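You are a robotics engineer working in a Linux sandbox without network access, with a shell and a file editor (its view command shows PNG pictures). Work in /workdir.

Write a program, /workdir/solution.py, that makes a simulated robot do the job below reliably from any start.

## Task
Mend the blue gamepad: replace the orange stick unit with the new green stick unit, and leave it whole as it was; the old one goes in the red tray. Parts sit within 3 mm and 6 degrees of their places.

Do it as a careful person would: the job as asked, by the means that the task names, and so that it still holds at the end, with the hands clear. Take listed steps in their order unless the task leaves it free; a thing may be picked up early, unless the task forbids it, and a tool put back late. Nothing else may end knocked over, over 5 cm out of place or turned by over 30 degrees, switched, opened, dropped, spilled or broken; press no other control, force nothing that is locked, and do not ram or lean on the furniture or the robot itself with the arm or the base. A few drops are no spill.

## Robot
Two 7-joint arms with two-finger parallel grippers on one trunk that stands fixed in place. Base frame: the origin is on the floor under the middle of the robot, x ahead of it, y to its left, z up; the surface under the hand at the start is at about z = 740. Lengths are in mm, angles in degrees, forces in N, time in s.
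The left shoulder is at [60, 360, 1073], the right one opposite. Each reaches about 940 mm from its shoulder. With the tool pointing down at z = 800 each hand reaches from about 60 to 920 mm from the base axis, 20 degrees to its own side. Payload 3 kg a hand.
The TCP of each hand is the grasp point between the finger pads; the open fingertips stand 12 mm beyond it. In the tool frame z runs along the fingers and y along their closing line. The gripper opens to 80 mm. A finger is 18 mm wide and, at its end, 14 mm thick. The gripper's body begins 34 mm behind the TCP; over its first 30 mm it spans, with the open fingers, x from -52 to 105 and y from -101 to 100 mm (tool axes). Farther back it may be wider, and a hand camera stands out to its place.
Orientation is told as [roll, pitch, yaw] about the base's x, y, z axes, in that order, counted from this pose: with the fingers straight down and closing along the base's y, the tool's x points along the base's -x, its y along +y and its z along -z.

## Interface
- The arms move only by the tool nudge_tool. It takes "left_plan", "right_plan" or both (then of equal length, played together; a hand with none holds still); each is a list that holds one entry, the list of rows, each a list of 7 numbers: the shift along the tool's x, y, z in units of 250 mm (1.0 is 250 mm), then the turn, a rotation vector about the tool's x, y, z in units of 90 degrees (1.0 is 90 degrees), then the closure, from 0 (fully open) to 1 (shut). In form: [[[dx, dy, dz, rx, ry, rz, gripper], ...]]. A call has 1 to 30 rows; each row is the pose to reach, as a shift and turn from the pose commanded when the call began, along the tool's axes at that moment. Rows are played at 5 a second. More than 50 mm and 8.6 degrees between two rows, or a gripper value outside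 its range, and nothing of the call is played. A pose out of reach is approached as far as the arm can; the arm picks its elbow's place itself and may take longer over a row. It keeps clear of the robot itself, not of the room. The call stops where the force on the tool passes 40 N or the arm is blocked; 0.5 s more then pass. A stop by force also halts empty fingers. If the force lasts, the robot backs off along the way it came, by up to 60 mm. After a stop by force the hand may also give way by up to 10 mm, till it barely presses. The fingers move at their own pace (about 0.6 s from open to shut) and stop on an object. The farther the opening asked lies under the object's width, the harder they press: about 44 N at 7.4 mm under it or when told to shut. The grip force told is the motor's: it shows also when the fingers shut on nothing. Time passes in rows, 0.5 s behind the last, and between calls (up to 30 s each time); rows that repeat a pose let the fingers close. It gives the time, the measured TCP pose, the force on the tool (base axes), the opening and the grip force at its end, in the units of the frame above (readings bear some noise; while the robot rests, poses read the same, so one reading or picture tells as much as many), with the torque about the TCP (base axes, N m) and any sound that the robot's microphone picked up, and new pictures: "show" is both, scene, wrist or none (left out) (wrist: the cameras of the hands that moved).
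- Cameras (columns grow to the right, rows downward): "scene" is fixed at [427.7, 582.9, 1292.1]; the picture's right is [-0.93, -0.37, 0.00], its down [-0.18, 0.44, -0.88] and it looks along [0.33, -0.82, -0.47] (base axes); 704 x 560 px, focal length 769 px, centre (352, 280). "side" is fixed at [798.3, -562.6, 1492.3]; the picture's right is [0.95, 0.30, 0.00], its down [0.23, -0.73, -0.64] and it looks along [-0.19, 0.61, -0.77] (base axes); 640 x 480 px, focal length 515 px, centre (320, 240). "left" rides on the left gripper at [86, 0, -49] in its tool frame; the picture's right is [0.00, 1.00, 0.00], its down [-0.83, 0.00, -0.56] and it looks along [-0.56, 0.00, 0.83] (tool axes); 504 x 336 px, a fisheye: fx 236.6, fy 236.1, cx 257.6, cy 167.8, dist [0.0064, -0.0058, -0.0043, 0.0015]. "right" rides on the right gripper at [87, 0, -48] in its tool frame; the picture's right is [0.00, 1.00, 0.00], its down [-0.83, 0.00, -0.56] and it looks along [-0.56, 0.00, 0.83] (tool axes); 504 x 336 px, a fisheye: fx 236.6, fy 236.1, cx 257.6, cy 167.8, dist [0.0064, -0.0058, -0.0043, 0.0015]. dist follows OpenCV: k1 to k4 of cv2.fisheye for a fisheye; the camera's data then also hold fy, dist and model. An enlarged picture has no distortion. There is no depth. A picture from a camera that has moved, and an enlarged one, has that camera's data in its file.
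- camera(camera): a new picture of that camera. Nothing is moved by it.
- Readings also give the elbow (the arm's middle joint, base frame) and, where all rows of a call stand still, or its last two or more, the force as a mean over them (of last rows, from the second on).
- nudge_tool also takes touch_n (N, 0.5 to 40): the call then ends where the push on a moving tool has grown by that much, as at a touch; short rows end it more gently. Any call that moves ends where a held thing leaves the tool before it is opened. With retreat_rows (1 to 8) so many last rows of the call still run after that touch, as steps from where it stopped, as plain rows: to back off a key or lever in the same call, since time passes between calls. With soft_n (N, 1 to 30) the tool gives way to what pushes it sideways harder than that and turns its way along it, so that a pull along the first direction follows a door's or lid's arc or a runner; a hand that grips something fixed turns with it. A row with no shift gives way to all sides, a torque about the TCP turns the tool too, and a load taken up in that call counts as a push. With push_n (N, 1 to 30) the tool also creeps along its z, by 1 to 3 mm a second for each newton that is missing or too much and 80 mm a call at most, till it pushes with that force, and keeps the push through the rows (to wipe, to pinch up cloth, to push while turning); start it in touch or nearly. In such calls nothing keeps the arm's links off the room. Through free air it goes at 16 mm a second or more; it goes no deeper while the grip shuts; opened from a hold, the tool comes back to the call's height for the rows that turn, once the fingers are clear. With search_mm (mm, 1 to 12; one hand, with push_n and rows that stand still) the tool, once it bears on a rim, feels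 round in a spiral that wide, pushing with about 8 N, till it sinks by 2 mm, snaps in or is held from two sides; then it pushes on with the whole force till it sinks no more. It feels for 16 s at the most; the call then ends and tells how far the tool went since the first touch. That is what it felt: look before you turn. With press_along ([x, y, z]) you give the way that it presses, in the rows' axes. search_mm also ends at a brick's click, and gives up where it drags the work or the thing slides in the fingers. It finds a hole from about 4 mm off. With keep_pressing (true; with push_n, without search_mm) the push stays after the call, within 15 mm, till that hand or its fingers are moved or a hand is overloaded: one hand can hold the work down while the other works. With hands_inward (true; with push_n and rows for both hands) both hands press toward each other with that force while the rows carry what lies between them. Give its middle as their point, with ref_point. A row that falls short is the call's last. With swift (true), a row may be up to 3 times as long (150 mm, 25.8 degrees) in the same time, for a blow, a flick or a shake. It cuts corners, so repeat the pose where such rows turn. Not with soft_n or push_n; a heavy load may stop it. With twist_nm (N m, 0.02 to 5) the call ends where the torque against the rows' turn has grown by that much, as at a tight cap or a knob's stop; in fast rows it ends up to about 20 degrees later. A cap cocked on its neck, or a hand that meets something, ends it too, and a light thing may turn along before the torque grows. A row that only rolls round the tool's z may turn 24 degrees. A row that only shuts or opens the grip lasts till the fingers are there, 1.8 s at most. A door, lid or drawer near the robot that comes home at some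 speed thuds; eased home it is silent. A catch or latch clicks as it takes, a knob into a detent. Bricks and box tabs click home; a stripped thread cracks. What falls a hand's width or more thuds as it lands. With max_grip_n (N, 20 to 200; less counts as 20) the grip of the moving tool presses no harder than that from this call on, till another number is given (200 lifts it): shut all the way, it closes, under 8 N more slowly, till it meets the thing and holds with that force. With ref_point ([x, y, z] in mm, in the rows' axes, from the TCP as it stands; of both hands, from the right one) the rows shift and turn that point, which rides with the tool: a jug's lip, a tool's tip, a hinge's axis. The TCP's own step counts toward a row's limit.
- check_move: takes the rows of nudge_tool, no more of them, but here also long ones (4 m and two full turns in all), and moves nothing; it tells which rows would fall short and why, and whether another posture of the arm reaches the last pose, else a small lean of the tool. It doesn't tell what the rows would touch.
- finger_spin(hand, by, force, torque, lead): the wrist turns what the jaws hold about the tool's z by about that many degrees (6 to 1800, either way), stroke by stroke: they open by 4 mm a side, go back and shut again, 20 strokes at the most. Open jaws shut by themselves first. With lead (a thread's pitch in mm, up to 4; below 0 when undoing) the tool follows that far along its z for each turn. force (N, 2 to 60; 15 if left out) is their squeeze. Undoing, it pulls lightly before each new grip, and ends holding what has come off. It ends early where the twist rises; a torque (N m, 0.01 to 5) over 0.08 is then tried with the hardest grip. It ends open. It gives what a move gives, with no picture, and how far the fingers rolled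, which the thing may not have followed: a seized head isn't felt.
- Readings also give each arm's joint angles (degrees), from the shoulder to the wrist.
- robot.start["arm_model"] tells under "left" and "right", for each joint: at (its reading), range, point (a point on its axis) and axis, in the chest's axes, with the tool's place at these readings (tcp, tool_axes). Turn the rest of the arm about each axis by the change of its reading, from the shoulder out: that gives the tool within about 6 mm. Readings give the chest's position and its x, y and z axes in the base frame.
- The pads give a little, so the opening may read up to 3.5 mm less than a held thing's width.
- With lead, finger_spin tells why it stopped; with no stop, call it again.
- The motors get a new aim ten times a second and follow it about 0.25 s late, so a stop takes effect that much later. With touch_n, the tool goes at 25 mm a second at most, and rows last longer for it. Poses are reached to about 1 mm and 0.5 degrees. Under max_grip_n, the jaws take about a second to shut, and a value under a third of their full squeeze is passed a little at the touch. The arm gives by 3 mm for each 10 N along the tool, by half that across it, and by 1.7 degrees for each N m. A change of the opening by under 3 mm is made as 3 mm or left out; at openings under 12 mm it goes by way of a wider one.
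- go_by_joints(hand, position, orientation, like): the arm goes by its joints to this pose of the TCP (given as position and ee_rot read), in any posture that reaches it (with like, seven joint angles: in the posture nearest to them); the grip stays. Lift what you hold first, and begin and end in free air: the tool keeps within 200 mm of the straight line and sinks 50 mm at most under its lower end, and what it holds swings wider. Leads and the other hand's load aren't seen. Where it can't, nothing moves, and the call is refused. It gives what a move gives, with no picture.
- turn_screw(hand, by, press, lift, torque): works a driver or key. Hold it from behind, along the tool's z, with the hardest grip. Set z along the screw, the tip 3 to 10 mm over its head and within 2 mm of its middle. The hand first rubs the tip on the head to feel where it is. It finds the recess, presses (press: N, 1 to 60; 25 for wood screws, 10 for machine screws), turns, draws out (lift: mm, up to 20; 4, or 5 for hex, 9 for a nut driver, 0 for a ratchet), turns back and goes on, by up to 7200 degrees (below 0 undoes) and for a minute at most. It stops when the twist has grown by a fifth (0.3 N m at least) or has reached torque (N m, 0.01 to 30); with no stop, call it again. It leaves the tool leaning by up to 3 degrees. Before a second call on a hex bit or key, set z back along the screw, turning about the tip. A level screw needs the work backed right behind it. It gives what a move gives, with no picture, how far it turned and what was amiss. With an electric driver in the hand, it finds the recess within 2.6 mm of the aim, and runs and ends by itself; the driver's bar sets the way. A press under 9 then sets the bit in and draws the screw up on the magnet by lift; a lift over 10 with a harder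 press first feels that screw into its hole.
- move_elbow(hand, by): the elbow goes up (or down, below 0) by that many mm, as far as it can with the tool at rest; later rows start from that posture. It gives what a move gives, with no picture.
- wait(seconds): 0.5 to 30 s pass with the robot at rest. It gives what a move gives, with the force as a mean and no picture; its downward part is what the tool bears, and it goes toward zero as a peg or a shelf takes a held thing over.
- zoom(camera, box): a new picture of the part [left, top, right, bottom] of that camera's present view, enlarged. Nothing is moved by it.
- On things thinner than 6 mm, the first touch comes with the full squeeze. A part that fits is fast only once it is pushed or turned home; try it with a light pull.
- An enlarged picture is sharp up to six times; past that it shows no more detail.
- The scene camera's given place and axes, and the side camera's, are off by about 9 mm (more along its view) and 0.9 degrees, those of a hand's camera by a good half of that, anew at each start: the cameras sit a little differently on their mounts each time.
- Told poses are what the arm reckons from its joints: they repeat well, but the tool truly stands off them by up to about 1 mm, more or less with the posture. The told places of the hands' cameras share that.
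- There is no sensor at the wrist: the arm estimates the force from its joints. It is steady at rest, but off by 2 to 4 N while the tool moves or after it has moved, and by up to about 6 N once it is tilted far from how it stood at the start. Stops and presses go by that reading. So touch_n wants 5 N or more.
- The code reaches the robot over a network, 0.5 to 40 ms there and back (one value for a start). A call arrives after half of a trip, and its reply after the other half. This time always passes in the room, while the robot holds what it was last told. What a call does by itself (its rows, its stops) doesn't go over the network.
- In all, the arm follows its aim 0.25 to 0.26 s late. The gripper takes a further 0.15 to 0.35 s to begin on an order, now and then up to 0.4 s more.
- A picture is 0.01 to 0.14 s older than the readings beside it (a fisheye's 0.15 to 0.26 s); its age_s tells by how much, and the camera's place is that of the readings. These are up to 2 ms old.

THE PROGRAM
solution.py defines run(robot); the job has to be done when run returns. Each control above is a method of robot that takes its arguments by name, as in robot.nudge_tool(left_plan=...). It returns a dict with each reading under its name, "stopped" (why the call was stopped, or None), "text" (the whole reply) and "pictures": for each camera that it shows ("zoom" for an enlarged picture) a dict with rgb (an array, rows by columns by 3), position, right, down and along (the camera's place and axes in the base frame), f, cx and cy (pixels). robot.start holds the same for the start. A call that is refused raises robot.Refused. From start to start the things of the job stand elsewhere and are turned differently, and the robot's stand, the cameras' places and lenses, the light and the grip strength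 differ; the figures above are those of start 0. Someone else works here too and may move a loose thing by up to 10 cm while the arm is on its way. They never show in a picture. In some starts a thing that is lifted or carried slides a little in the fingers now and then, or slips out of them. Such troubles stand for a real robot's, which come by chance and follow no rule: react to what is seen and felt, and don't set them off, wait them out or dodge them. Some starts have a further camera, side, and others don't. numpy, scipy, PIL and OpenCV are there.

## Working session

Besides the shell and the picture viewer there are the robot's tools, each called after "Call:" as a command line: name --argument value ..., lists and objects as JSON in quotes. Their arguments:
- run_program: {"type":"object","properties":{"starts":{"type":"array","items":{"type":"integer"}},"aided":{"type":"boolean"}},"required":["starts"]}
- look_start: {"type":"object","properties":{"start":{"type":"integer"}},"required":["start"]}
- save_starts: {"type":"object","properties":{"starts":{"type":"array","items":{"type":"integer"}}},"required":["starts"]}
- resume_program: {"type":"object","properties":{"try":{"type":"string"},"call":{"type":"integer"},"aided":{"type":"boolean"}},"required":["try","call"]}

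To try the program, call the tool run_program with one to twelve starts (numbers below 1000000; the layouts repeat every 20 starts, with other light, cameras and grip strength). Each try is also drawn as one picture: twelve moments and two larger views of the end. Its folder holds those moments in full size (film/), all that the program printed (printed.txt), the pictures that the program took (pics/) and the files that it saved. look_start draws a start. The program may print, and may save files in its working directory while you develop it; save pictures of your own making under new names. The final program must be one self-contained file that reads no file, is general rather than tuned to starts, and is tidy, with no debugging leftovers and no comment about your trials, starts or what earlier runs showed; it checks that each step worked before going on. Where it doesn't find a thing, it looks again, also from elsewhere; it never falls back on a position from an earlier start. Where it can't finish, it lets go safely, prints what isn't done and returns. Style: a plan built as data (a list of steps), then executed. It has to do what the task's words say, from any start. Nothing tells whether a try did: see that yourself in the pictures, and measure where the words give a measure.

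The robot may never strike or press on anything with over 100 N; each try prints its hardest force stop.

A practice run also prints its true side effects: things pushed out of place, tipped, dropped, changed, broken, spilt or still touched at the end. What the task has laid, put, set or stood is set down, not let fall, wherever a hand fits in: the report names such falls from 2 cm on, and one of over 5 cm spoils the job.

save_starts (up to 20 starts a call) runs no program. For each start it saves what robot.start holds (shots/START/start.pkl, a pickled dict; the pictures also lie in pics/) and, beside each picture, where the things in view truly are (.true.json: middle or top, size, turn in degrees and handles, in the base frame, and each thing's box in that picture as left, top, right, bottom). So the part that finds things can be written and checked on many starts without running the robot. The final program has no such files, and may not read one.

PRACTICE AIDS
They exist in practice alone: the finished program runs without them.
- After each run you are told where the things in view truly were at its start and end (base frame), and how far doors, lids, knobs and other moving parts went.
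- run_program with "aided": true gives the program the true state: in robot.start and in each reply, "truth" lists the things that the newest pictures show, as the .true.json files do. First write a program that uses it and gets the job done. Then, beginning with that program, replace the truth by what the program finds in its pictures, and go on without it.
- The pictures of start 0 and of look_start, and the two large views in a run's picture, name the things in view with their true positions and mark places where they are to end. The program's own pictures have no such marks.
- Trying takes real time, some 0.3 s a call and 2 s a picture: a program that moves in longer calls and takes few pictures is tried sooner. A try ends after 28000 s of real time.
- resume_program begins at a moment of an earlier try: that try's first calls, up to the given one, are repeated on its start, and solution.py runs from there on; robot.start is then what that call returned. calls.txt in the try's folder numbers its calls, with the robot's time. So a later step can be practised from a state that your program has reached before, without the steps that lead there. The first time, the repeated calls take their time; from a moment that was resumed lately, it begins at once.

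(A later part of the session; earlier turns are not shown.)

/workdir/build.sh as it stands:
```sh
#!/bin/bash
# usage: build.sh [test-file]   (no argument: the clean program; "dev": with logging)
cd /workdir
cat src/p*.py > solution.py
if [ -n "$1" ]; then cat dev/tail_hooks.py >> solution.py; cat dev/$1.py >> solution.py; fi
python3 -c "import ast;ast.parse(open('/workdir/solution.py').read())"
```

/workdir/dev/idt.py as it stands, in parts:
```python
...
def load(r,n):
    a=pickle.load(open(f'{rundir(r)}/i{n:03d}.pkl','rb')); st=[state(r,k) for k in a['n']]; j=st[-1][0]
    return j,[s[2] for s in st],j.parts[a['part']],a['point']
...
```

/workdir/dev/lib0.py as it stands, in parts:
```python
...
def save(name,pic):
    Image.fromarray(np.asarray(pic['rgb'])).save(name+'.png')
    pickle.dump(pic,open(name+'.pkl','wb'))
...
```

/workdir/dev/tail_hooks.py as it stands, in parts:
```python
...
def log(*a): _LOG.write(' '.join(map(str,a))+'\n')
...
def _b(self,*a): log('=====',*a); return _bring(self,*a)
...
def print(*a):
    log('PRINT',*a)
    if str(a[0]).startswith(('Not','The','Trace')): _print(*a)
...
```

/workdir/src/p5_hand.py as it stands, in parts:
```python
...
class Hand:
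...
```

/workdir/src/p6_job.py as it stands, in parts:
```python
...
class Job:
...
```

```bash
cd /workdir && python3 - <<'E'
import json,glob,os,numpy as np
for f in sorted(glob.glob('runs/044_start89/pics/*_zoom.json')):
    j=json.load(open(f)); r=j['right']
    print(os.path.basename(f)[:3], np.round(j['position']), 'right-axis yaw %.1f'%(np.degrees(np.arctan2(r[1],r[0]))), 'along', np.round(j['along'],2))
E
```

```text
010 [623.  55. 912.] right-axis yaw 90.0 along [ 0.56 -0.   -0.83]
014 [623.  55. 912.] right-axis yaw 90.0 along [ 0.56 -0.   -0.83]
017 [623.  55. 912.] right-axis yaw 90.0 along [ 0.56 -0.   -0.83]
021 [729. -46. 915.] right-axis yaw -180.0 along [-0.    0.56 -0.83]
025 [636.  51. 901.] right-axis yaw 90.2 along [ 0.56  0.   -0.83]
032 [ 624.  100. 1035.] right-axis yaw 90.1 along [ 0.56  0.   -0.83]
034 [ 624.  100. 1035.] right-axis yaw 90.1 along [ 0.56  0.   -0.83]
040 [624.  50. 914.] right-axis yaw 90.0 along [ 0.56 -0.   -0.83]
044 [624.  50. 914.] right-axis yaw 90.0 along [ 0.56 -0.   -0.83]
047 [624.  50. 914.] right-axis yaw 90.0 along [ 0.56 -0.   -0.83]
052 [672. 325. 830.] right-axis yaw 45.0 along [ 0.54 -0.54 -0.65]
056 [674. 190. 829.] right-axis yaw 135.0 along [ 0.54  0.54 -0.65]
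062 [668. 308. 850.] right-axis yaw 54.7 along [ 0.46 -0.33 -0.82]
070 [668. 307. 838.] right-axis yaw 54.7 along [ 0.46 -0.32 -0.83]
076 [556.  49. 834.] right-axis yaw 89.9 along [ 0.59  0.   -0.81]
084 [557.  49. 848.] right-axis yaw 89.9 along [ 0.59  0.   -0.81]
121 [718. -63. 845.] right-axis yaw 174.8 along [ 0.07  0.75 -0.65]
131 [727. -54. 881.] right-axis yaw 179.9 along [-0.    0.56 -0.83]
137 [ 664. -251.  825.] right-axis yaw 179.9 along [-0.    0.56 -0.83]
145 [ 664. -251.  836.] right-axis yaw 179.9 along [ 0.    0.57 -0.82]
149 [727. -19. 869.] right-axis yaw -179.7 along [-0.    0.56 -0.83]
158 [727. -20. 880.] right-axis yaw -179.7 along [-0.    0.56 -0.83]
164 [ 734. -162.  823.] right-axis yaw -180.0 along [-0.    0.58 -0.82]
172 [ 734. -162.  834.] right-axis yaw -180.0 along [ 0.    0.58 -0.82]
175 [633.  49. 901.] right-axis yaw 90.1 along [ 0.56  0.   -0.83]
190 [729. -46. 829.] right-axis yaw -180.0 along [-0.    0.76 -0.65]
203 [730. -46. 847.] right-axis yaw -179.9 along [-0.    0.76 -0.65]
209 [ 662. -176.  813.] right-axis yaw -179.9 along [-0.    0.75 -0.66]
216 [ 662. -177.  816.] right-axis yaw -179.9 along [-0.    0.75 -0.66]
220 [644.  50. 881.] right-axis yaw 90.1 along [ 0.56 -0.   -0.83]
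222 [644.  50. 881.] right-axis yaw 90.1 along [ 0.56 -0.   -0.83]
227 [640.  68. 861.] right-axis yaw 90.1 along [ 0.56 -0.   -0.83]
236 [640.  67. 871.] right-axis yaw 90.1 along [ 0.56 -0.   -0.83]
243 [ 718. -144.  850.] right-axis yaw 89.8 along [ 0.58 -0.   -0.82]
251 [ 719. -144.  853.] right-axis yaw 89.8 along [ 0.58 -0.   -0.82]
255 [559.  49. 850.] right-axis yaw 89.7 along [ 0.56 -0.   -0.83]
263 [559.  49. 837.] right-axis yaw 89.7 along [ 0.56 -0.   -0.83]
268 [657.  66. 876.] right-axis yaw 89.7 along [ 0.56 -0.01 -0.83]
272 [641.  68. 851.] right-axis yaw 89.6 along [ 0.56 -0.   -0.83]
280 [642.  68. 862.] right-axis yaw 89.6 along [ 0.55 -0.   -0.83]
284 [640.  32. 871.] right-axis yaw 90.2 along [ 0.56  0.   -0.83]
289 [ 661. -168.  838.] right-axis yaw 179.8 along [ 0.    0.57 -0.82]
297 [ 662. -166.  832.] right-axis yaw -179.8 along [-0.    0.56 -0.83]
302 [723.  13. 895.] right-axis yaw -180.0 along [ 0.    0.56 -0.83]
306 [730. -37. 871.] right-axis yaw 179.6 along [ 0.01  0.56 -0.83]
314 [730. -36. 853.] right-axis yaw 179.7 along [ 0.    0.56 -0.83]
324 [726. -39. 849.] right-axis yaw 179.8 along [-0.02  0.55 -0.83]
329 [ 734. -162.  837.] right-axis yaw 179.9 along [ 0.01  0.56 -0.83]
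336 [ 734. -161.  824.] right-axis yaw 179.9 along [-0.    0.56 -0.83]
342 [726.   9. 889.] right-axis yaw 179.4 along [ 0.01  0.57 -0.82]
346 [725. -21. 858.] right-axis yaw 179.4 along [ 0.01  0.57 -0.82]
353 [726. -16. 874.] right-axis yaw 179.9 along [ 0.01  0.5  -0.86]
363 [724. -21. 868.] right-axis yaw 179.4 along [ 0.01  0.56 -0.83]
368 [ 664. -252.  838.] right-axis yaw 179.5 along [ 0.01  0.56 -0.83]
375 [ 664. -250.  824.] right-axis yaw 179.7 along [ 0.    0.56 -0.83]
381 [725. -32. 887.] right-axis yaw 179.9 along [ 0.    0.61 -0.79]
385 [726. -59. 855.] right-axis yaw 179.9 along [ 0.    0.61 -0.79]
392 [726. -57. 866.] right-axis yaw 179.8 along [ 0.    0.58 -0.81]
402 [725. -56. 868.] right-axis yaw 179.8 along [ 0.    0.56 -0.83]
405 [725. -20. 880.] right-axis yaw 179.8 along [ 0.    0.56 -0.83]
408 [ 719. -144.  865.] right-axis yaw 90.0 along [ 0.57 -0.   -0.82]
```

```bash
cd /workdir && cat > dev/ends.py <<'E'
import sys,glob,os
from PIL import Image, ImageDraw
runs=sorted(glob.glob(f'runs/{sys.argv[1]}_start*'),key=lambda d:int(d.split('start')[1]))
S=250; im=Image.new('RGB',(S*6,S*((len(runs)+2)//3)))
for i,d in enumerate(runs):
    fs=sorted(glob.glob(d+'/pics/*_zoom.png'))[-2:]
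    for k,f in enumerate(fs):
        a=Image.open(f).convert('RGB').resize((S,S)); ImageDraw.Draw(a).text((4,4),d.split('_')[1],fill=(255,255,0)); im.paste(a,((i%3*2+k)*S,i//3*S))
im.save(f'pics/ends_{sys.argv[1]}.png')
E
python3 dev/ends.py 044
```

```text
(no output)
```

View /workdir/pics/ends_044.png

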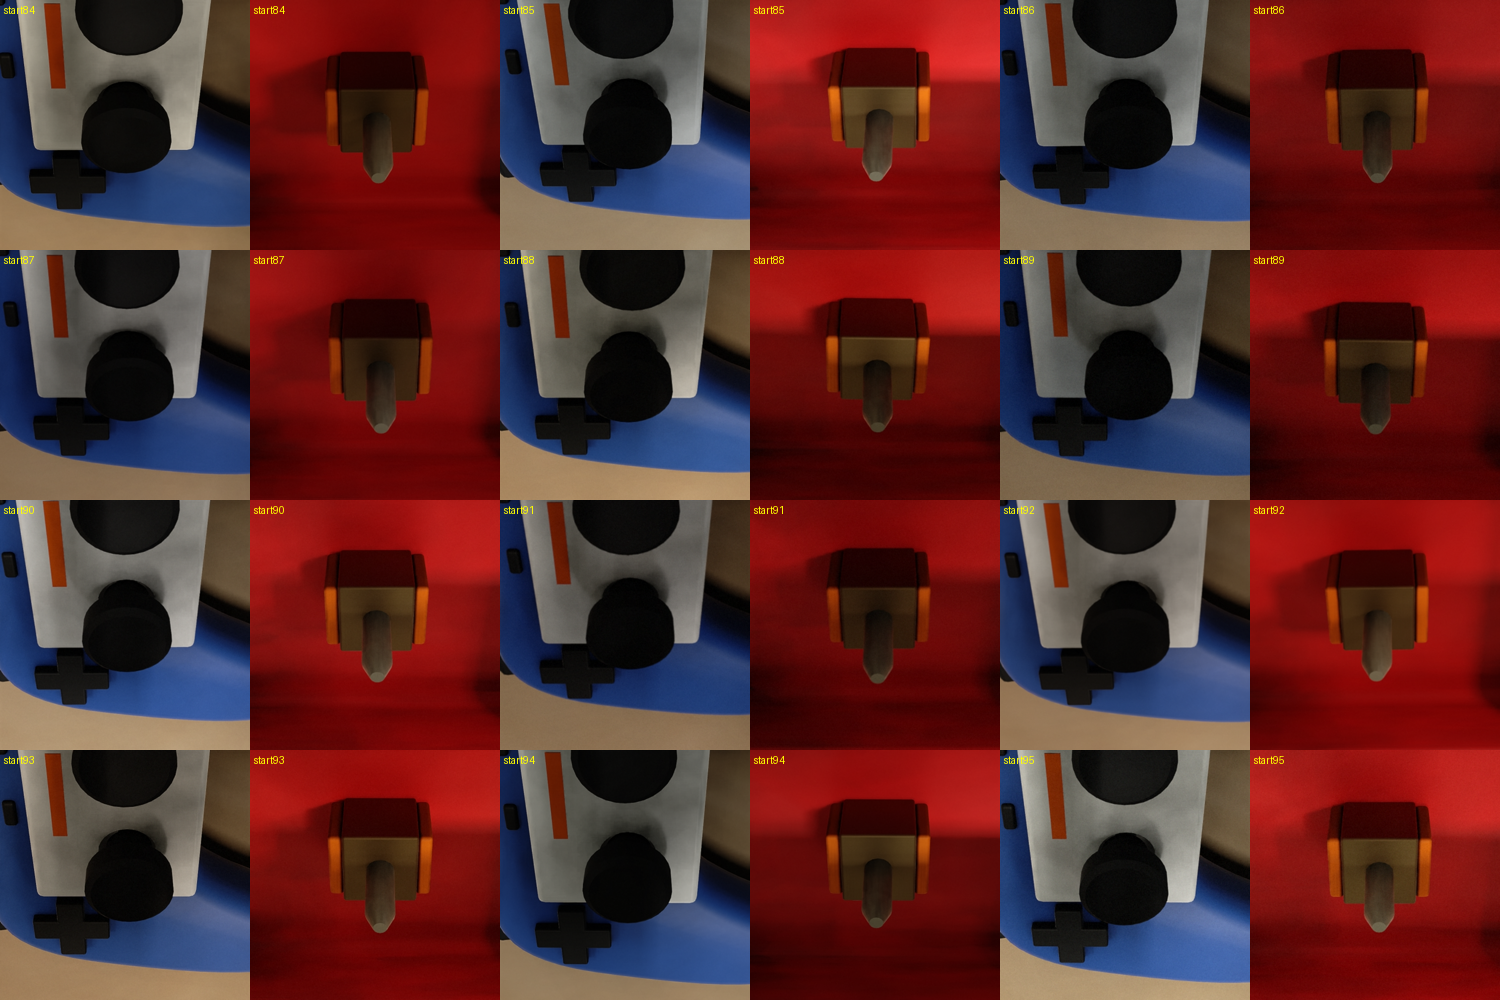

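Call:
run_program --starts '[96,97,98,99,100,101,102,103,104,105,106,107]' --aided false

```text
start 96: the program ran to its end; ended at 373 s after 332 calls; force stops 0; side effects: none; picture: runs/045_start96/film.png
truly, at the start (base frame, mm): green stick unit middle [687.0, 158.0, 761.0], turned -64.0 degrees; black thumb grip middle [626.0, -32.0, 787.0], turned -90.0 degrees; black thumb grip middle [626.0, -67.0, 787.0], turned -90.0 degrees; stick cover middle [629.0, -50.0, 771.0], turned -90.0 degrees; mend tray top [710.0, -245.0, 750.0], turned -90.0 degrees; blue gamepad middle [622.0, -50.0, 760.0], turned -90.0 degrees; brown work board middle [650.0, -50.0, 762.0], turned -90.0 degrees; red tray middle [710.0, -245.0, 757.0], turned -90.0 degrees; blue gamepad leaflet middle [912.0, -32.0, 873.0], turned -92.0 degrees; blue jack plug middle [738.0, -476.0, 746.0], turned -90.0 degrees; blue patch lead middle [603.0, -578.0, 742.0]; yellow jack plug middle [766.0, -494.0, 746.0], turned -90.0 degrees; yellow patch lead middle [628.0, -578.0, 742.0]; white patch lead middle [654.0, -578.0, 742.0]; yellow cloth middle [599.0, 501.0, 763.0], its own corners [[598.0, 508.0, 741.0], [569.0, 407.0, 741.0], [582.0, 477.0, 800.0], [620.0, 619.0, 741.0]], 22% lying open; red patch lead middle [681.0, -578.0, 742.0]
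truly, at the end (base frame, mm): green stick unit middle [626.0, -34.0, 772.0], turned -90.0 degrees; black thumb grip middle [626.0, -34.0, 787.0], turned -88.0 degrees; black thumb grip middle [626.0, -69.0, 787.0], turned -89.0 degrees; stick cover middle [629.0, -51.0, 771.0], turned -90.0 degrees; orange stick unit middle [707.0, -243.0, 765.0], turned -90.0 degrees; mend tray top [710.0, -245.0, 750.0], turned -90.0 degrees; yellow cloth middle [599.0, 501.0, 763.0], its own corners [[598.0, 508.0, 741.0], [569.0, 407.0, 741.0], [582.0, 477.0, 800.0], [620.0, 619.0, 741.0]], 22% lying open; blue patch lead middle [603.0, -578.0, 742.0]; yellow patch lead middle [628.0, -578.0, 742.0]; white patch lead middle [654.0, -578.0, 742.0]; red patch lead middle [681.0, -578.0, 742.0]; blue jack plug middle [738.0, -476.0, 746.0], turned -90.0 degrees; green patch lead middle [708.0, -578.0, 742.0]; red tray middle [710.0, -245.0, 757.0], turned -90.0 degrees; yellow jack plug middle [766.0, -494.0, 746.0], turned -90.0 degrees; white jack plug middle [794.0, -512.0, 746.0], turned -90.0 degrees
The gamepad is mended.

start 97: the program ran to its end; ended at 375 s after 330 calls; force stops 0; side effects: none; picture: runs/045_start97/film.png
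truly, at the start (base frame, mm): green stick unit middle [654.0, 181.0, 761.0], turned 15.0 degrees; black thumb grip middle [626.0, 18.0, 787.0], turned -90.0 degrees; black thumb grip middle [626.0, -17.0, 787.0], turned -90.0 degrees; stick cover middle [629.0, 0.0, 771.0], turned -90.0 degrees; mend tray top [710.0, -195.0, 750.0], turned -90.0 degrees; blue gamepad middle [622.0, 0.0, 760.0], turned -90.0 degrees; brown work board middle [650.0, 0.0, 762.0], turned -90.0 degrees; red tray middle [710.0, -195.0, 757.0], turned -90.0 degrees; yellow cloth middle [599.0, 552.0, 763.0], its own corners [[597.0, 558.0, 741.0], [569.0, 457.0, 741.0], [581.0, 527.0, 800.0], [620.0, 670.0, 741.0]], 22% lying open; blue jack plug middle [738.0, -426.0, 746.0], turned -90.0 degrees; yellow jack plug middle [766.0, -444.0, 746.0], turned -90.0 degrees; white jack plug middle [794.0, -462.0, 746.0], turned -90.0 degrees
truly, at the end (base frame, mm): green stick unit middle [625.0, 17.0, 772.0], turned 90.0 degrees; black thumb grip middle [625.0, 17.0, 787.0], turned -91.0 degrees; black thumb grip middle [626.0, -18.0, 787.0], turned -90.0 degrees; stick cover middle [629.0, 0.0, 771.0], turned -90.0 degrees; orange stick unit middle [708.0, -193.0, 765.0], turned -90.0 degrees; mend tray top [710.0, -195.0, 750.0], turned -90.0 degrees; yellow cloth middle [599.0, 552.0, 763.0], its own corners [[597.0, 558.0, 741.0], [569.0, 457.0, 741.0], [581.0, 527.0, 800.0], [620.0, 670.0, 741.0]], 22% lying open; blue patch lead middle [604.0, -528.0, 742.0]; yellow patch lead middle [629.0, -528.0, 742.0]; white patch lead middle [654.0, -528.0, 742.0]; red patch lead middle [681.0, -528.0, 742.0]; green patch lead middle [708.0, -528.0, 742.0]; blue jack plug middle [738.0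, -426.0, 746.0], turned -90.0 degrees; yellow jack plug middle [766.0, -444.0, 746.0], turned -90.0 degrees; white jack plug middle [794.0, -462.0, 746.0], turned -90.0 degrees; red tray middle [710.0, -195.0, 757.0], turned -90.0 degrees
The gamepad is mended.

start 98: the program ran to its end; ended at 406 s after 355 calls; force stops 0; side effects: none; picture: runs/045_start98/film.png
truly, at the start (base frame, mm): green stick unit middle [823.0, -67.0, 761.0], turned 78.0 degrees; black thumb grip middle [726.0, -32.0, 787.0], turned -90.0 degrees; black thumb grip middle [726.0, -67.0, 787.0], turned -90.0 degrees; stick cover middle [729.0, -50.0, 771.0], turned -90.0 degrees; mend tray top [810.0, -245.0, 750.0], turned -90.0 degrees; blue gamepad middle [722.0, -50.0, 760.0], turned -90.0 degrees; brown work board middle [750.0, -50.0, 762.0], turned -90.0 degrees
truly, at the end (base frame, mm): green stick unit middle [726.0, -33.0, 772.0], turned 90.0 degrees; black thumb grip middle [726.0, -33.0, 787.0], turned -90.0 degrees; black thumb grip middle [726.0, -68.0, 787.0], turned -83.0 degrees; stick cover middle [729.0, -50.0, 771.0], turned -90.0 degrees; orange stick unit middle [806.0, -242.0, 765.0], turned -90.0 degrees; mend tray top [810.0, -245.0, 750.0], turned -90.0 degrees; yellow cloth middle [699.0, 501.0, 763.0], its own corners [[698.0, 508.0, 741.0], [669.0, 407.0, 741.0], [682.0, 477.0, 800.0], [720.0, 619.0, 741.0]], 22% lying open; blue patch lead middle [703.0, -578.0, 742.0]; yellow patch lead middle [728.0, -578.0, 742.0]; white patch lead middle [754.0, -578.0, 742.0]; red patch lead middle [781.0, -578.0, 742.0]; green patch lead middle [808.0, -578.0, 742.0]; blue jack plug middle [838.0, -476.0, 746.0], turned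 -90.0 degrees
Hitch: the cover is no longer where it was
The gamepad is mended.

start 99: the program ran to its end; ended at 374 s after 332 calls; force stops 0; side effects: none; picture: runs/045_start99/film.png
truly, at the start (base frame, mm): green stick unit middle [658.0, 155.0, 761.0], turned 120.0 degrees; black thumb grip middle [626.0, 18.0, 787.0], turned -90.0 degrees; black thumb grip middle [626.0, -17.0, 787.0], turned -90.0 degrees; stick cover middle [629.0, 0.0, 771.0], turned -90.0 degrees; mend tray top [710.0, -195.0, 750.0], turned -90.0 degrees; red tray middle [710.0, -195.0, 757.0], turned -90.0 degrees; blue jack plug middle [738.0, -426.0, 746.0], turned -90.0 degrees; blue gamepad middle [622.0, 0.0, 760.0], turned -90.0 degrees; blue patch lead middle [604.0, -528.0, 742.0]; brown work board middle [650.0, 0.0, 762.0], turned -90.0 degrees; yellow patch lead middle [629.0, -528.0, 742.0]; yellow jack plug middle [766.0, -444.0, 746.0], turned -90.0 degrees; white patch lead middle [654.0, -528.0, 742.0]; red patch lead middle [681.0, -528.0, 742.0]; green patch lead middle [708.0, -528.0, 742.0]; white jack plug middle [794.0, -462.0, 746.0], turned -90.0 degrees
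truly, at the end (base frame, mm): green stick unit middle [626.0, 17.0, 772.0], turned 90.0 degrees; black thumb grip middle [626.0, 17.0, 787.0], turned -90.0 degrees; black thumb grip middle [627.0, -18.0, 787.0], turned -88.0 degrees; stick cover middle [629.0, 0.0, 771.0], turned -90.0 degrees; orange stick unit middle [707.0, -193.0, 765.0], turned -90.0 degrees; mend tray top [710.0, -195.0, 750.0], turned -90.0 degrees; yellow cloth middle [599.0, 552.0, 763.0], its own corners [[597.0, 558.0, 741.0], [569.0, 457.0, 741.0], [581.0, 527.0, 800.0], [620.0, 670.0, 741.0]], 22% lying open; blue patch lead middle [604.0, -528.0, 742.0]; yellow patch lead middle [629.0, -528.0, 742.0]; white patch lead middle [654.0, -528.0, 742.0]; red patch lead middle [681.0, -528.0, 742.0]; green patch lead middle [708.0, -528.0, 742.0]; blue jack plug middle [738.0, -426.0, 746.0], turned -90.0 degrees; yellow jack plug middle [766.0, -444.0, 746.0], turned -90.0 degrees; white jack plug middle [794.0, -462.0, 746.0], turned -90.0 degrees; red tray middle [710.0, -195.0, 757.0], turned -90.0 degrees
The gamepad is mended.

start 100: the program ran to its end; ended at 389 s after 377 calls; force stops 0; side effects: none; picture: runs/045_start100/film.png
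truly, at the start (base frame, mm): green stick unit middle [787.0, 112.0, 763.0], turned 38.0 degrees; black thumb grip middle [676.0, -32.0, 787.0], turned -90.0 degrees; black thumb grip middle [676.0, -67.0, 787.0], turned -90.0 degrees; stick cover middle [679.0, -50.0, 771.0], turned -90.0 degrees; mend tray top [760.0, -245.0, 750.0], turned -90.0 degrees; red tray middle [760.0, -245.0, 757.0], turned -90.0 degrees; blue gamepad middle [672.0, -50.0, 760.0], turned -90.0 degrees; brown work board middle [700.0, -50.0, 762.0], turned -90.0 degrees; blue jack plug middle [788.0, -476.0, 746.0], turned -90.0 degrees; blue gamepad leaflet middle [947.0, -74.0, 873.0], turned -90.0 degrees; yellow jack plug middle [816.0, -494.0, 746.0], turned -90.0 degrees; blue patch lead middle [654.0, -578.0, 742.0]; yellow patch lead middle [679.0, -578.0, 742.0]; white patch lead middle [704.0, -578.0, 742.0]; white jack plug middle [845.0, -512.0, 746.0], turned -90.0 degrees
truly, at the end (base frame, mm): green stick unit middle [675.0, -34.0, 772.0], turned 90.0 degrees; black thumb grip middle [675.0, -34.0, 787.0], turned -88.0 degrees; black thumb grip middle [676.0, -69.0, 787.0], turned -90.0 degrees; stick cover middle [678.0, -51.0, 771.0], turned -90.0 degrees; orange stick unit middle [758.0, -242.0, 765.0], turned -90.0 degrees; mend tray top [760.0, -245.0, 750.0], turned -90.0 degrees; yellow cloth middle [649.0, 502.0, 763.0], its own corners [[647.0, 508.0, 741.0], [619.0, 407.0, 741.0], [632.0, 477.0, 800.0], [670.0, 620.0, 741.0]], 22% lying open; blue patch lead middle [654.0, -578.0, 742.0]; yellow patch lead middle [679.0, -578.0, 742.0]; white patch lead middle [704.0, -578.0, 742.0]; red patch lead middle [731.0, -578.0, 742.0]; blue jack plug middle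 [788.0, -476.0, 746.0], turned -90.0 degrees; green patch lead middle [758.0, -578.0, 742.0]; red tray middle [760.0, -245.0, 757.0], turned -90.0 degrees; yellow jack plug middle [816.0, -494.0, 746.0], turned -90.0 degrees
The gamepad is mended.

start 101: the program ran to its end; ended at 400 s after 441 calls; force stops 0; side effects: none; picture: runs/045_start101/film.png
truly, at the start (base frame, mm): green stick unit middle [772.0, 44.0, 761.0], turned -172.0 degrees; black thumb grip middle [626.0, -132.0, 787.0], turned -90.0 degrees; black thumb grip middle [626.0, -167.0, 787.0], turned -90.0 degrees; stick cover middle [629.0, -150.0, 771.0], turned -90.0 degrees; mend tray top [710.0, -345.0, 750.0], turned -90.0 degrees; red tray middle [710.0, -345.0, 757.0], turned -90.0 degrees; blue gamepad middle [622.0, -150.0, 760.0], turned -90.0 degrees; brown work board middle [650.0, -150.0, 762.0], turned -90.0 degrees; blue jack plug middle [738.0, -576.0, 746.0], turned -90.0 degrees; yellow cloth middle [599.0, 402.0, 763.0], its own corners [[597.0, 408.0, 741.0], [569.0, 307.0, 741.0], [582.0, 377.0, 800.0], [620.0, 520.0, 741.0]], 22% lying open
truly, at the end (base frame, mm): green stick unit middle [625.0, -133.0, 772.0], turned -90.0 degrees; black thumb grip middle [625.0, -133.0, 787.0], turned -89.0 degrees; black thumb grip middle [626.0, -168.0, 787.0], turned -90.0 degrees; stick cover middle [628.0, -150.0, 771.0], turned -90.0 degrees; orange stick unit middle [709.0, -340.0, 765.0], turned -90.0 degrees; mend tray top [710.0, -345.0, 750.0], turned -90.0 degrees; yellow cloth middle [599.0, 402.0, 763.0], its own corners [[597.0, 408.0, 741.0], [569.0, 307.0, 741.0], [582.0, 377.0, 800.0], [620.0, 520.0, 741.0]], 22% lying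 open; red tray middle [710.0, -345.0, 757.0], turned -90.0 degrees; blue patch lead middle [604.0, -678.0, 742.0]; yellow patch lead middle [629.0, -678.0, 742.0]; blue jack plug middle [738.0, -576.0, 746.0], turned -90.0 degrees; blue gamepad middle [621.0, -150.0, 760.0], turned -90.0 degrees; white patch lead middle [654.0, -678.0, 742.0]; red patch lead middle [681.0, -678.0, 742.0]; yellow jack plug middle [766.0, -594.0, 746.0], turned -90.0 degrees; brown work board middle [650.0, -150.0, 762.0], turned -90.0 degrees
The gamepad is mended.

start 102: the program ran to its end; ended at 371 s after 330 calls; force stops 0; side effects: none; picture: runs/045_start102/film.png
truly, at the start (base frame, mm): green stick unit middle [759.0, 45.0, 761.0], turned -22.0 degrees; black thumb grip middle [676.0, 118.0, 787.0], turned -90.0 degrees; black thumb grip middle [676.0, 83.0, 787.0], turned -90.0 degrees; stick cover middle [679.0, 100.0, 771.0], turned -90.0 degrees; mend tray top [760.0, -95.0, 750.0], turned -90.0 degrees; red tray middle [760.0, -95.0, 757.0], turned -90.0 degrees; blue gamepad middle [671.0, 100.0, 760.0], turned -90.0 degrees; blue jack plug middle [788.0, -326.0, 746.0], turned -90.0 degrees; blue patch lead middle [653.0, -428.0, 742.0]; yellow patch lead middle [679.0, -428.0, 742.0]; white patch lead middle [704.0, -428.0, 742.0]; brown work board middle [700.0, 100.0, 762.0], turned -90.0 degrees; yellow jack plug middle [816.0, -344.0, 746.0], turned -90.0 degrees; red patch lead middle [731.0, -428.0, 742.0]; green patch lead middle [758.0, -428.0, 742.0]; white jack plug middle [844.0, -362.0, 746.0], turned -90.0 degrees
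truly, at the end (base frame, mm): green stick unit middle [676.0, 117.0, 772.0], turned -90.0 degrees; black thumb grip middle [676.0, 117.0, 787.0], turned -88.0 degrees; black thumb grip middle [676.0, 82.0, 787.0], turned -90.0 degrees; stick cover middle [679.0, 100.0, 771.0], turned -90.0 degrees; orange stick unit middle [756.0, -95.0, 765.0], turned -90.0 degrees; mend tray top [760.0, -95.0, 750.0], turned -90.0 degrees; blue patch lead middle [653.0, -428.0, 742.0]; yellow patch lead middle [679.0, -428.0, 742.0]; white patch lead middle [704.0, -428.0, 742.0]; red patch lead middle [731.0, -428.0, 742.0]; yellow cloth middle [649.0, 652.0, 763.0], its own corners [[647.0, 658.0, 741.0], [619.0, 557.0, 741.0], [631.0, 627.0, 800.0], [670.0, 770.0, 741.0]], 22% lying open; green patch lead middle [758.0, -428.0, 742.0]; blue jack plug middle [788.0, -530.0, 746.0], turned -90.0 degrees; blue jack plug middle [788.0, -326.0, 746.0], turned -90.0 degrees; yellow jack plug middle [816.0, -512.0, 746.0], turned -90.0 degrees; yellow jack plug middle [816.0, -344.0, 746.0], turned -90.0 degrees
The gamepad is mended.

start 103: the program ran to its end; ended at 390 s after 380 calls; force stops 0; side effects: none; picture: runs/045_start103/film.png
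truly, at the start (base frame, mm): green stick unit middle [804.0, 178.0, 763.0], turned 61.0 degrees; black thumb grip middle [676.0, 18.0, 787.0], turned -90.0 degrees; black thumb grip middle [676.0, -17.0, 787.0], turned -90.0 degrees; stick cover middle [679.0, 0.0, 771.0], turned -90.0 degrees; mend tray top [760.0, -195.0, 750.0], turned -90.0 degrees; blue gamepad middle [672.0, 0.0, 760.0], turned -90.0 degrees; red tray middle [760.0, -195.0, 757.0], turned -90.0 degrees; brown work board middle [700.0, 0.0, 762.0], turned -90.0 degrees
truly, at the end (base frame, mm): green stick unit middle [675.0, 17.0, 772.0], turned 90.0 degrees; black thumb grip middle [675.0, 16.0, 787.0], turned -90.0 degrees; black thumb grip middle [676.0, -19.0, 787.0], turned -88.0 degrees; stick cover middle [679.0, -1.0, 771.0], turned -90.0 degrees; orange stick unit middle [757.0, -193.0, 765.0], turned -90.0 degrees; mend tray top [760.0, -195.0, 750.0], turned -90.0 degrees; yellow cloth middle [649.0, 552.0, 763.0], its own corners [[647.0, 558.0, 741.0], [619.0, 457.0, 741.0], [631.0, 527.0, 800.0], [670.0, 670.0, 741.0]], 22% lying open; blue patch lead middle [654.0, -528.0, 742.0]; yellow patch lead middle [679.0, -528.0, 742.0]; white patch lead middle [704.0, -528.0, 742.0]; red patch lead middle [731.0, -528.0, 742.0]; green patch lead middle [758.0, -528.0, 742.0]; blue jack plug middle [788.0, -426.0, 746.0], turned -90.0 degrees; yellow jack plug middle [816.0, -444.0, 746.0], turned -90.0 degrees; red tray middle [760.0, -195.0, 757.0], turned -90.0 degrees; white jack plug middle [844.0, -462.0, 746.0], turned -90.0 degrees
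The gamepad is mended.

start 104: the program ran to its end; ended at 392 s after 391 calls; force stops 0; side effects: none; picture: runs/045_start104/film.png
truly, at the start (base frame, mm): green stick unit middle [817.0, 111.0, 761.0], turned 168.0 degrees; black thumb grip middle [676.0, -82.0, 787.0], turned -90.0 degrees; black thumb grip middle [676.0, -117.0, 787.0], turned -90.0 degrees; stick cover middle [679.0, -100.0, 771.0], turned -90.0 degrees; mend tray top [760.0, -295.0, 750.0], turned -90.0 degrees; blue gamepad middle [672.0, -100.0, 760.0], turned -90.0 degrees; brown work board middle [700.0, -100.0, 762.0], turned -90.0 degrees; red tray middle [760.0, -295.0, 757.0], turned -90.0 degrees
truly, at the end (base frame, mm): green stick unit middle [675.0, -83.0, 772.0], turned 90.0 degrees; black thumb grip middle [675.0, -83.0, 787.0], turned -99.0 degrees; black thumb grip middle [675.0, -118.0, 787.0], turned -85.0 degrees; stick cover middle [678.0, -100.0, 771.0], turned -90.0 degrees; orange stick unit middle [757.0, -292.0, 765.0], turned -90.0 degrees; mend tray top [760.0, -295.0, 750.0], turned -90.0 degrees; yellow cloth middle [649.0, 452.0, 763.0], its own corners [[647.0, 458.0, 741.0], [619.0, 357.0, 741.0], [632.0, 427.0, 800.0], [670.0, 570.0, 741.0]], 22% lying open; blue patch lead middle [654.0, -628.0, 742.0]; yellow patch lead middle [679.0, -628.0, 742.0]; white patch lead middle [704.0, -628.0, 742.0]; red tray middle [760.0, -295.0, 757.0], turned -90.0 degrees; red patch lead middle [731.0, -628.0, 742.0]; blue jack plug middle [788.0, -526.0, 746.0], turned -90.0 degrees; green patch lead middle [758.0, -628.0, 742.0]; yellow jack plug middle [816.0, -544.0, 746.0], turned -90.0 degrees
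The gamepad is mended.

start 105: the program ran to its end; ended at 370 s after 330 calls; force stops 0; side effects: none; picture: runs/045_start105/film.png
truly, at the start (base frame, mm): green stick unit middle [660.0, 113.0, 761.0], turned -145.0 degrees; black thumb grip middle [626.0, 18.0, 787.0], turned -90.0 degrees; black thumb grip middle [626.0, -17.0, 787.0], turned -90.0 degrees; stick cover middle [629.0, 0.0, 771.0], turned -90.0 degrees; mend tray top [710.0, -195.0, 750.0], turned -90.0 degrees; blue gamepad middle [622.0, 0.0, 760.0], turned -90.0 degrees; brown work board middle [650.0, 0.0, 762.0], turned -90.0 degrees; red tray middle [710.0, -195.0, 757.0], turned -90.0 degrees; blue jack plug middle [738.0, -426.0, 746.0], turned -90.0 degrees
truly, at the end (base frame, mm): green stick unit middle [626.0, 17.0, 772.0], turned -90.0 degrees; black thumb grip middle [626.0, 17.0, 787.0], turned -87.0 degrees; black thumb grip middle [627.0, -18.0, 787.0], turned -89.0 degrees; stick cover middle [629.0, 0.0, 771.0], turned -90.0 degrees; orange stick unit middle [707.0, -194.0, 765.0], turned -80.0 degrees; mend tray top [710.0, -195.0, 750.0], turned -90.0 degrees; yellow cloth middle [599.0, 551.0, 763.0], its own corners [[598.0, 558.0, 741.0], [569.0, 457.0, 741.0], [582.0, 527.0, 800.0], [620.0, 669.0, 741.0]], 22% lying open; blue patch lead middle [603.0, -528.0, 742.0]; yellow patch lead middle [628.0, -528.0, 742.0]; white patch lead middle [654.0, -528.0, 742.0]; red patch lead middle [681.0, -528.0, 742.0]; green patch lead middle [708.0, -528.0, 742.0]; blue jack plug middle [738.0, -426.0, 746.0], turned -90.0 degrees; yellow jack plug middle [766.0, -444.0, 746.0], turned -90.0 degrees; white jack plug middle [794.0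, -462.0, 746.0], turned -90.0 degrees; red tray middle [710.0, -195.0, 757.0], turned -90.0 degrees
The gamepad is mended.

start 106: the program ran to its end; ended at 388 s after 354 calls; force stops 0; side effects: none; picture: runs/045_start106/film.png
truly, at the start (base frame, mm): green stick unit middle [777.0, 193.0, 761.0], turned 45.0 degrees; black thumb grip middle [626.0, 68.0, 787.0], turned -90.0 degrees; black thumb grip middle [626.0, 33.0, 787.0], turned -90.0 degrees; stick cover middle [629.0, 50.0, 771.0], turned -90.0 degrees; mend tray top [710.0, -145.0, 750.0], turned -90.0 degrees; red tray middle [710.0, -145.0, 757.0], turned -90.0 degrees; blue gamepad middle [622.0, 50.0, 760.0], turned -90.0 degrees; brown work board middle [650.0, 50.0, 762.0], turned -90.0 degrees; blue jack plug middle [738.0, -376.0, 746.0], turned -90.0 degrees; blue patch lead middle [604.0, -478.0, 742.0]; yellow patch lead middle [629.0, -478.0, 742.0]
truly, at the end (base frame, mm): green stick unit middle [625.0, 67.0, 772.0], turned 90.0 degrees; black thumb grip middle [625.0, 67.0, 787.0], turned -83.0 degrees; black thumb grip middle [625.0, 32.0, 787.0], turned -83.0 degrees; stick cover middle [629.0, 50.0, 771.0], turned -90.0 degrees; orange stick unit middle [708.0, -143.0, 765.0], turned -90.0 degrees; mend tray top [710.0, -145.0, 750.0], turned -90.0 degrees; blue patch lead middle [604.0, -478.0, 742.0]; yellow patch lead middle [629.0, -478.0, 742.0]; white patch lead middle [654.0, -478.0, 742.0]; yellow cloth middle [599.0, 602.0, 763.0], its own corners [[597.0, 608.0, 741.0], [569.0, 507.0, 741.0], [581.0, 577.0, 800.0], [620.0, 720.0, 741.0]], 22% lying open; red patch lead middle [681.0, -478.0, 742.0]; green patch lead middle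 [708.0, -478.0, 742.0]; blue jack plug middle [738.0, -376.0, 746.0], turned -90.0 degrees; yellow jack plug middle [766.0, -394.0, 746.0], turned -90.0 degrees; blue jack plug middle [738.0, -580.0, 746.0], turned -90.0 degrees; white jack plug middle [794.0, -412.0, 746.0], turned -90.0 degrees
The gamepad is mended.

start 107: the program ran to its end; ended at 389 s after 373 calls; force stops 0; side effects: none; picture: runs/045_start107/film.png
truly, at the start (base frame, mm): green stick unit middle [755.0, 105.0, 763.0], turned 45.0 degrees; black thumb grip middle [626.0, -82.0, 787.0], turned -90.0 degrees; black thumb grip middle [626.0, -117.0, 787.0], turned -90.0 degrees; stick cover middle [629.0, -100.0, 771.0], turned -90.0 degrees; mend tray top [710.0, -295.0, 750.0], turned -90.0 degrees; red tray middle [710.0, -295.0, 757.0], turned -90.0 degrees; blue gamepad middle [622.0, -100.0, 760.0], turned -90.0 degrees; brown work board middle [650.0, -100.0, 762.0], turned -90.0 degrees; yellow cloth middle [599.0, 452.0, 763.0], its own corners [[597.0, 458.0, 741.0], [569.0, 357.0, 741.0], [582.0, 427.0, 800.0], [620.0, 570.0, 741.0]], 22% lying open; blue jack plug middle [738.0, -526.0, 746.0], turned -90.0 degrees; blue patch lead middle [604.0, -628.0, 742.0]; yellow patch lead middle [629.0, -628.0, 742.0]; white patch lead middle [654.0, -628.0, 742.0]; yellow jack plug middle [766.0, -544.0, 746.0], turned -90.0 degrees
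truly, at the end (base frame, mm): green stick unit middle [625.0, -82.0, 772.0], turned 90.0 degrees; black thumb grip middle [626.0, -83.0, 787.0], turned -90.0 degrees; black thumb grip middle [625.0, -118.0, 787.0], turned -90.0 degrees; stick cover middle [629.0, -100.0, 771.0], turned -90.0 degrees; orange stick unit middle [708.0, -292.0, 765.0], turned -90.0 degrees; mend tray top [710.0, -295.0, 750.0], turned -90.0 degrees; yellow cloth middle [599.0, 452.0, 763.0], its own corners [[597.0, 458.0, 741.0], [569.0, 357.0, 741.0], [582.0, 427.0, 800.0], [620.0, 570.0, 741.0]], 22% lying open; blue patch lead middle [604.0, -628.0, 742.0]; yellow patch lead middle [629.0, -628.0, 742.0]; red tray middle [710.0, -295.0, 757.0], turned -90.0 degrees; white patch lead middle [654.0, -628.0, 742.0]; blue jack plug middle [738.0, -526.0, 746.0], turned -90.0 degrees; red patch lead middle [681.0, -628.0, 742.0]; green patch lead middle [708.0, -628.0, 742.0]; yellow jack plug middle [766.0, -544.0, 746.0], turned -90.0 degrees; white jack plug middle [795.0, -562.0, 746.0], turned -90.0 degrees
The gamepad is mended.
```

```bash
cd /workdir && cat dev/tail_hooks.py; echo ------; cat dev/none.py; echo -----; cat dev/thumbs.py | head -60; cat start0/pics/000_scene.true.json 2>/dev/null | head -40; ls shots/0/pics 2>/dev/null
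```

```text
# ======================= dev hooks
import pickle as _pk, time as _time, traceback as _tb, sys as _sys
np.set_printoptions(suppress=True, precision=1, linewidth=200)
_LOG=open('log.txt','w',buffering=1); _N=[0]; _SPY=[None]; _JOB=[None]
def log(*a): _LOG.write(' '.join(map(str,a))+'\n')
def _tag():
    f=_sys._getframe(2); names=[]
    while f:
        if isinstance(f.f_locals.get('self'),Job) and not f.f_code.co_name.startswith('_'):
            p=f.f_locals.get('part'); names.append(f.f_code.co_name+(':'+p.name.replace(' ','_') if isinstance(p,Part) and not names else ''))
        f=f.f_back
    return '<'.join(names[:2])
def _pp(p): return f"{p.p.round(1)} y{p.yaw:.1f} t{p.tilt:.1f}"
def _tr(point,r=45):
    out=[]
    for t in (_SPY[0].truth or []):
        if 'centre' in t and any(w in t['name'] for w in ('stick','thumb','gamepad')) and 'leaflet' not in t['name'] and np.linalg.norm(np.array(t['centre'])-point)<r:
            out.append(f"{t['name'].split()[0]}{[int(c) for c in t['centre']]}y{t['yaw']:.0f}t{t['tilt']}")
    return ' '.join(out).replace(', ',',')
_view=Hand.view
def _v(self,picture):
    v=_view(self,picture)
    if picture is not self.camera.wide:
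        _N[0]+=1; v.n=_N[0]; d=dict(picture); j=_JOB[0]; tag=_tag()
        P=lambda p:None if p is None else (p.p,p.R)
        d.update(tool=P(self.pose),opening=self.opening,side=self.side,mount=P(self.camera.pose),gains=self.camera.gains,tag=tag,truth=_SPY[0].truth,
                 gamepad=P(j.gamepad),board=j.board and j.board.points,tray=j.tray and j.tray.points,level=j.level,load=self.load and self.load.name,parts={n:dict(pose=P(p.pose),seat=P(p.seat),held=P(p.held),home=P(p.home),last=p.last) for n,p in j.parts.items()})
        d['jpg']=cv2.imencode('.png',np.asarray(d.pop('rgb')))[1]
        _pk.dump(d,open(f'v{_N[0]:03d}.pkl','wb')); log('  view',_N[0],self.side,tag)
    return v
Hand.view=_v
_bf=best_fit
def best_fit(views,*a,**k):
    t=_time.process_time(); b=_bf(views,*a,**k); p=b.placed(views[0])
    if _sys._getframe(1).f_code.co_name=='identify': return b
    log(f"     fit {b.match:.2f}/{b.seen}",_pp(p),('held '+str(b.pose.p.round(1))+str(turn_vector(b.pose.R@DOWNWARD).round(0))) if b.held else '',_tr(p.p,25),f'{_time.process_time()-t:.1f}s')
    return b
_fit=fit
def fit(sights,others=(),slack=0.0,camera=None):
    o=_fit(sights,others,slack,camera)
    if not slack and _sys._getframe(1).f_code.co_name!='best_fit':
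        log('     fit',' | '.join(f"{b.match:.2f}/{b.seen} "+('' if b.held else _pp(b.pose)) for _,b in sights))
    return o
_move=Hand.follow
def _m(self,way,*a,**k):
    ok=_move(self,way,*a,**k); r=self.reply; goal=way[-1]
    extra=[l.replace('the force on the tool changed by as much as was asked','touch').split('; the commanded pose now')[0] for l in r['text'].split('\n') if l.strip() and not l.startswith(('left_','right_','time_s','chest')) and 'joints allow' not in l and 'stops so far' not in l]
    log(f"#{_SPY[0].n} t{r['time_s']:.0f}",self.side[0],len(way),goal.p.round(1),f'y{Pose(R=goal.R@DOWNWARD).yaw:.0f}p{pitch_of(goal.R[2]):.0f}','err',(self.pose.p-goal.p).round(1),f"{np.linalg.norm(turn_vector(self.pose.R@goal.R.T)):.1f}",'F',self.force.round(0).astype(int),'E',np.round(r[self.side+'_elbow']).astype(int),'o',self.opening,'g',r[self.side+'_finger_force'],' '.join(f'{x}={y}' for x,y in k.items() if x not in('dwell','pace','press_along')),extra or '')
    return ok
Hand.follow=_m
class _Spy:
    def __init__(s,robot): s._r=robot; s.start=robot.start; s.Refused=robot.Refused; s.n=0; s.truth=robot.start.get('truth')
    def __getattr__(s,name):
        f=getattr(s._r,name)
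        def g(**k):
            r=f(**k); s.n+=1
            if r.get('pictures') and 'truth' in r: s.truth=r['truth']
            return r
        return g
_init=Job.__init__
def _i(self,robot): _init(self,robot); _JOB[0]=self
Job.__init__=_i
_ident=Job.identify
def _id(self,views,part,point,tilts):
    _pk.dump(dict(n=[v.n for v in views],part=part.name,point=point,tilts=tilts),open(f'i{views[0].n:03d}.pkl','wb'))
    t=_time.process_time(); b=_ident(self,views,part,point,tilts); c=b.pose@part.centre
    log(f"     ident {b.match:.2f}/{b.seen}",c.round(1),f'y{b.pose.yaw:.0f} t{b.pose.tilt:.0f}',_tr(c,25),f'{_time.process_time()-t:.1f}s'); return b
Job.identify=_id
_bring=Job.bring
def _b(self,*a): log('=====',*a); return _bring(self,*a)
Job.bring=_b
def _ti(self,*a): Exception.__init__(self,*a); log('!!!!!',*a)
Trouble.__init__=_ti
_run=run
_print=print
def print(*a):
    log('PRINT',*a)
    if str(a[0]).startswith(('Not','The','Trace')): _print(*a)
def run(robot):
    _SPY[0]=_Spy(robot)
    try: _run(_SPY[0])
    except Exception: log(_tb.format_exc()); _print(_tb.format_exc().strip().split('\n')[-1][:200])
_T0=_time.time(); _lo=Job.lookouts
def _l(self,about):
    for x in _lo(self,about):
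        if _time.time()-_T0>6000: raise RuntimeError('dev time guard')
        yield x
Job.lookouts=_l
------

-----
import sys,glob,re
for d in sorted(sum([glob.glob(f'/workdir/runs/{p}_*') for p in sys.argv[1:]],[])):
    try: L=open(d+'/log.txt').read().split('=====')
    except: continue
    for sec in L[1:]:
        head=sec.split('\n')[0]
        if 'thumb' in head:
            og=[(float(m[1]),float(m[2])) for m in re.finditer(r' o ([\d.]+) g ([\d.]+)',sec)]
            og=[x for x in og if 10<x[0]<25][:9]
            print(d[-10:],head.replace(' thumb grip','')[:12].ljust(12),' '.join(f'{o:.1f}/{g:.0f}' for o,g in og))
000_left.json
000_left.png
000_left.true.json
000_right.json
000_right.png
000_right.true.json
000_scene.json
000_scene.png
000_scene.true.json
000_side.json
000_side.png
000_side.true.json
```

```bash
cd /workdir && python3 - <<'E'
import json
t=json.load(open('shots/0/pics/000_scene.true.json'))
t=t if isinstance(t,list) else t.get('things',t)
for x in t:
    if any(w in json.dumps(x) for w in('thumb','stick')): print(json.dumps(x)[:500])
E
cat > dev/spin.py <<'E'

_m2=Hand.follow; _STEP=['']
def _b2(self,*a): _STEP[0]=a[0]; return _b(self,*a)
Job.bring=_b2
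def _f2(self,way,*a,**k):
    ok=_m2(self,way,*a,**k)
    if 'thumb' in _STEP[0] and self.side=='right':
        self.robot.camera(camera='right')
        log('        SPIN',' '.join(f"{[round(c,1) for c in t['centre']]}y{t['yaw']:.1f}t{t['tilt']}" for t in _SPY[0].truth if 'thumb' in t['name'] and 'centre' in t))
    return ok
Hand.follow=_f2
E
./build.sh spin
```

```text
{"name": "green stick unit", "centre": [787.0, 112.0, 763.0], "size": [22.0, 18.0, 31.0], "yaw": 38.0, "tilt": 0, "foot_top_z": [748.0, 779.0], "box": [185, 469, 210, 502]}
{"name": "black thumb grip", "centre": [676.0, -32.0, 787.0], "size": [21.0, 21.0, 16.0], "yaw": -90.0, "tilt": 0, "foot_top_z": [778.0, 795.0], "box": [345, 394, 364, 414]}
{"name": "black thumb grip", "centre": [676.0, -67.0, 787.0], "size": [21.0, 21.0, 16.0], "yaw": -90.0, "tilt": 0, "foot_top_z": [778.0, 795.0], "box": [356, 376, 375, 396]}
{"name": "stick cover", "centre": [679.0, -50.0, 771.0], "size": [70.0, 44.0, 19.0], "yaw": -90.0, "tilt": 0, "foot_top_z": [761.0, 780.0], "box": [327, 380, 386, 434]}
```

Call:
run_program --starts '[104,106]' --aided true

```text
start 104: the program ran to its end; ended at 390 s after 454 calls; force stops 0; side effects: none; picture: runs/046_start104/film.png
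truly, at the start (base frame, mm): green stick unit middle [817.0, 111.0, 761.0], turned 168.0 degrees; black thumb grip middle [676.0, -82.0, 787.0], turned -90.0 degrees; black thumb grip middle [676.0, -117.0, 787.0], turned -90.0 degrees; stick cover middle [679.0, -100.0, 771.0], turned -90.0 degrees; mend tray top [760.0, -295.0, 750.0], turned -90.0 degrees; blue gamepad middle [672.0, -100.0, 760.0], turned -90.0 degrees; brown work board middle [700.0, -100.0, 762.0], turned -90.0 degrees; red tray middle [760.0, -295.0, 757.0], turned -90.0 degrees
truly, at the end (base frame, mm): green stick unit middle [676.0, -83.0, 772.0], turned 90.0 degrees; black thumb grip middle [676.0, -83.0, 787.0], turned -89.0 degrees; black thumb grip middle [676.0, -118.0, 787.0], turned -89.0 degrees; stick cover middle [679.0, -101.0, 771.0], turned -90.0 degrees; orange stick unit middle [757.0, -291.0, 765.0], turned -90.0 degrees; mend tray top [760.0, -295.0, 750.0], turned -90.0 degrees; yellow cloth middle [649.0, 452.0, 763.0], its own corners [[647.0, 458.0, 741.0], [619.0, 357.0, 741.0], [632.0, 427.0, 800.0], [670.0, 570.0, 741.0]], 22% lying open; blue patch lead middle [654.0, -628.0, 742.0]; yellow patch lead middle [679.0, -628.0, 742.0]; white patch lead middle [704.0, -628.0, 742.0]; red tray middle [760.0, -295.0, 757.0], turned -90.0 degrees; red patch lead middle [731.0, -628.0, 742.0]; blue jack plug middle [788.0, -526.0, 746.0], turned -90.0 degrees; green patch lead middle [758.0, -628.0, 742.0]; yellow jack plug middle [816.0, -544.0, 746.0], turned -90.0 degrees
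The gamepad is mended.

start 106: the program ran to its end; ended at 394 s after 416 calls; force stops 0; side effects: none; picture: runs/046_start106/film.png
truly, at the start (base frame, mm): green stick unit middle [777.0, 193.0, 761.0], turned 45.0 degrees; black thumb grip middle [626.0, 68.0, 787.0], turned -90.0 degrees; black thumb grip middle [626.0, 33.0, 787.0], turned -90.0 degrees; stick cover middle [629.0, 50.0, 771.0], turned -90.0 degrees; mend tray top [710.0, -145.0, 750.0], turned -90.0 degrees; red tray middle [710.0, -145.0, 757.0], turned -90.0 degrees; blue gamepad middle [622.0, 50.0, 760.0], turned -90.0 degrees; brown work board middle [650.0, 50.0, 762.0], turned -90.0 degrees; blue jack plug middle [738.0, -376.0, 746.0], turned -90.0 degrees; blue patch lead middle [604.0, -478.0, 742.0]; yellow patch lead middle [629.0, -478.0, 742.0]
truly, at the end (base frame, mm): green stick unit middle [626.0, 67.0, 772.0], turned 90.0 degrees; black thumb grip middle [626.0, 67.0, 787.0], turned -89.0 degrees; black thumb grip middle [626.0, 32.0, 787.0], turned -90.0 degrees; stick cover middle [629.0, 50.0, 771.0], turned -90.0 degrees; orange stick unit middle [709.0, -144.0, 765.0], turned -90.0 degrees; mend tray top [710.0, -145.0, 750.0], turned -90.0 degrees; blue patch lead middle [604.0, -478.0, 742.0]; yellow patch lead middle [629.0, -478.0, 742.0]; white patch lead middle [654.0, -478.0, 742.0]; yellow cloth middle [599.0, 602.0, 763.0], its own corners [[597.0, 608.0, 741.0], [569.0, 507.0, 741.0], [581.0, 577.0, 800.0], [620.0, 720.0, 741.0]], 22% lying open; red patch lead middle [681.0, -478.0, 742.0]; green patch lead middle [708.0, -478.0, 742.0]; blue jack plug middle [738.0, -376.0, 746.0], turned -90.0 degrees; yellow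 jack plug middle [766.0, -394.0, 746.0], turned -90.0 degrees; blue jack plug middle [738.0, -580.0, 746.0], turned -90.0 degrees; white jack plug middle [794.0, -412.0, 746.0], turned -90.0 degrees
The gamepad is mended.
```

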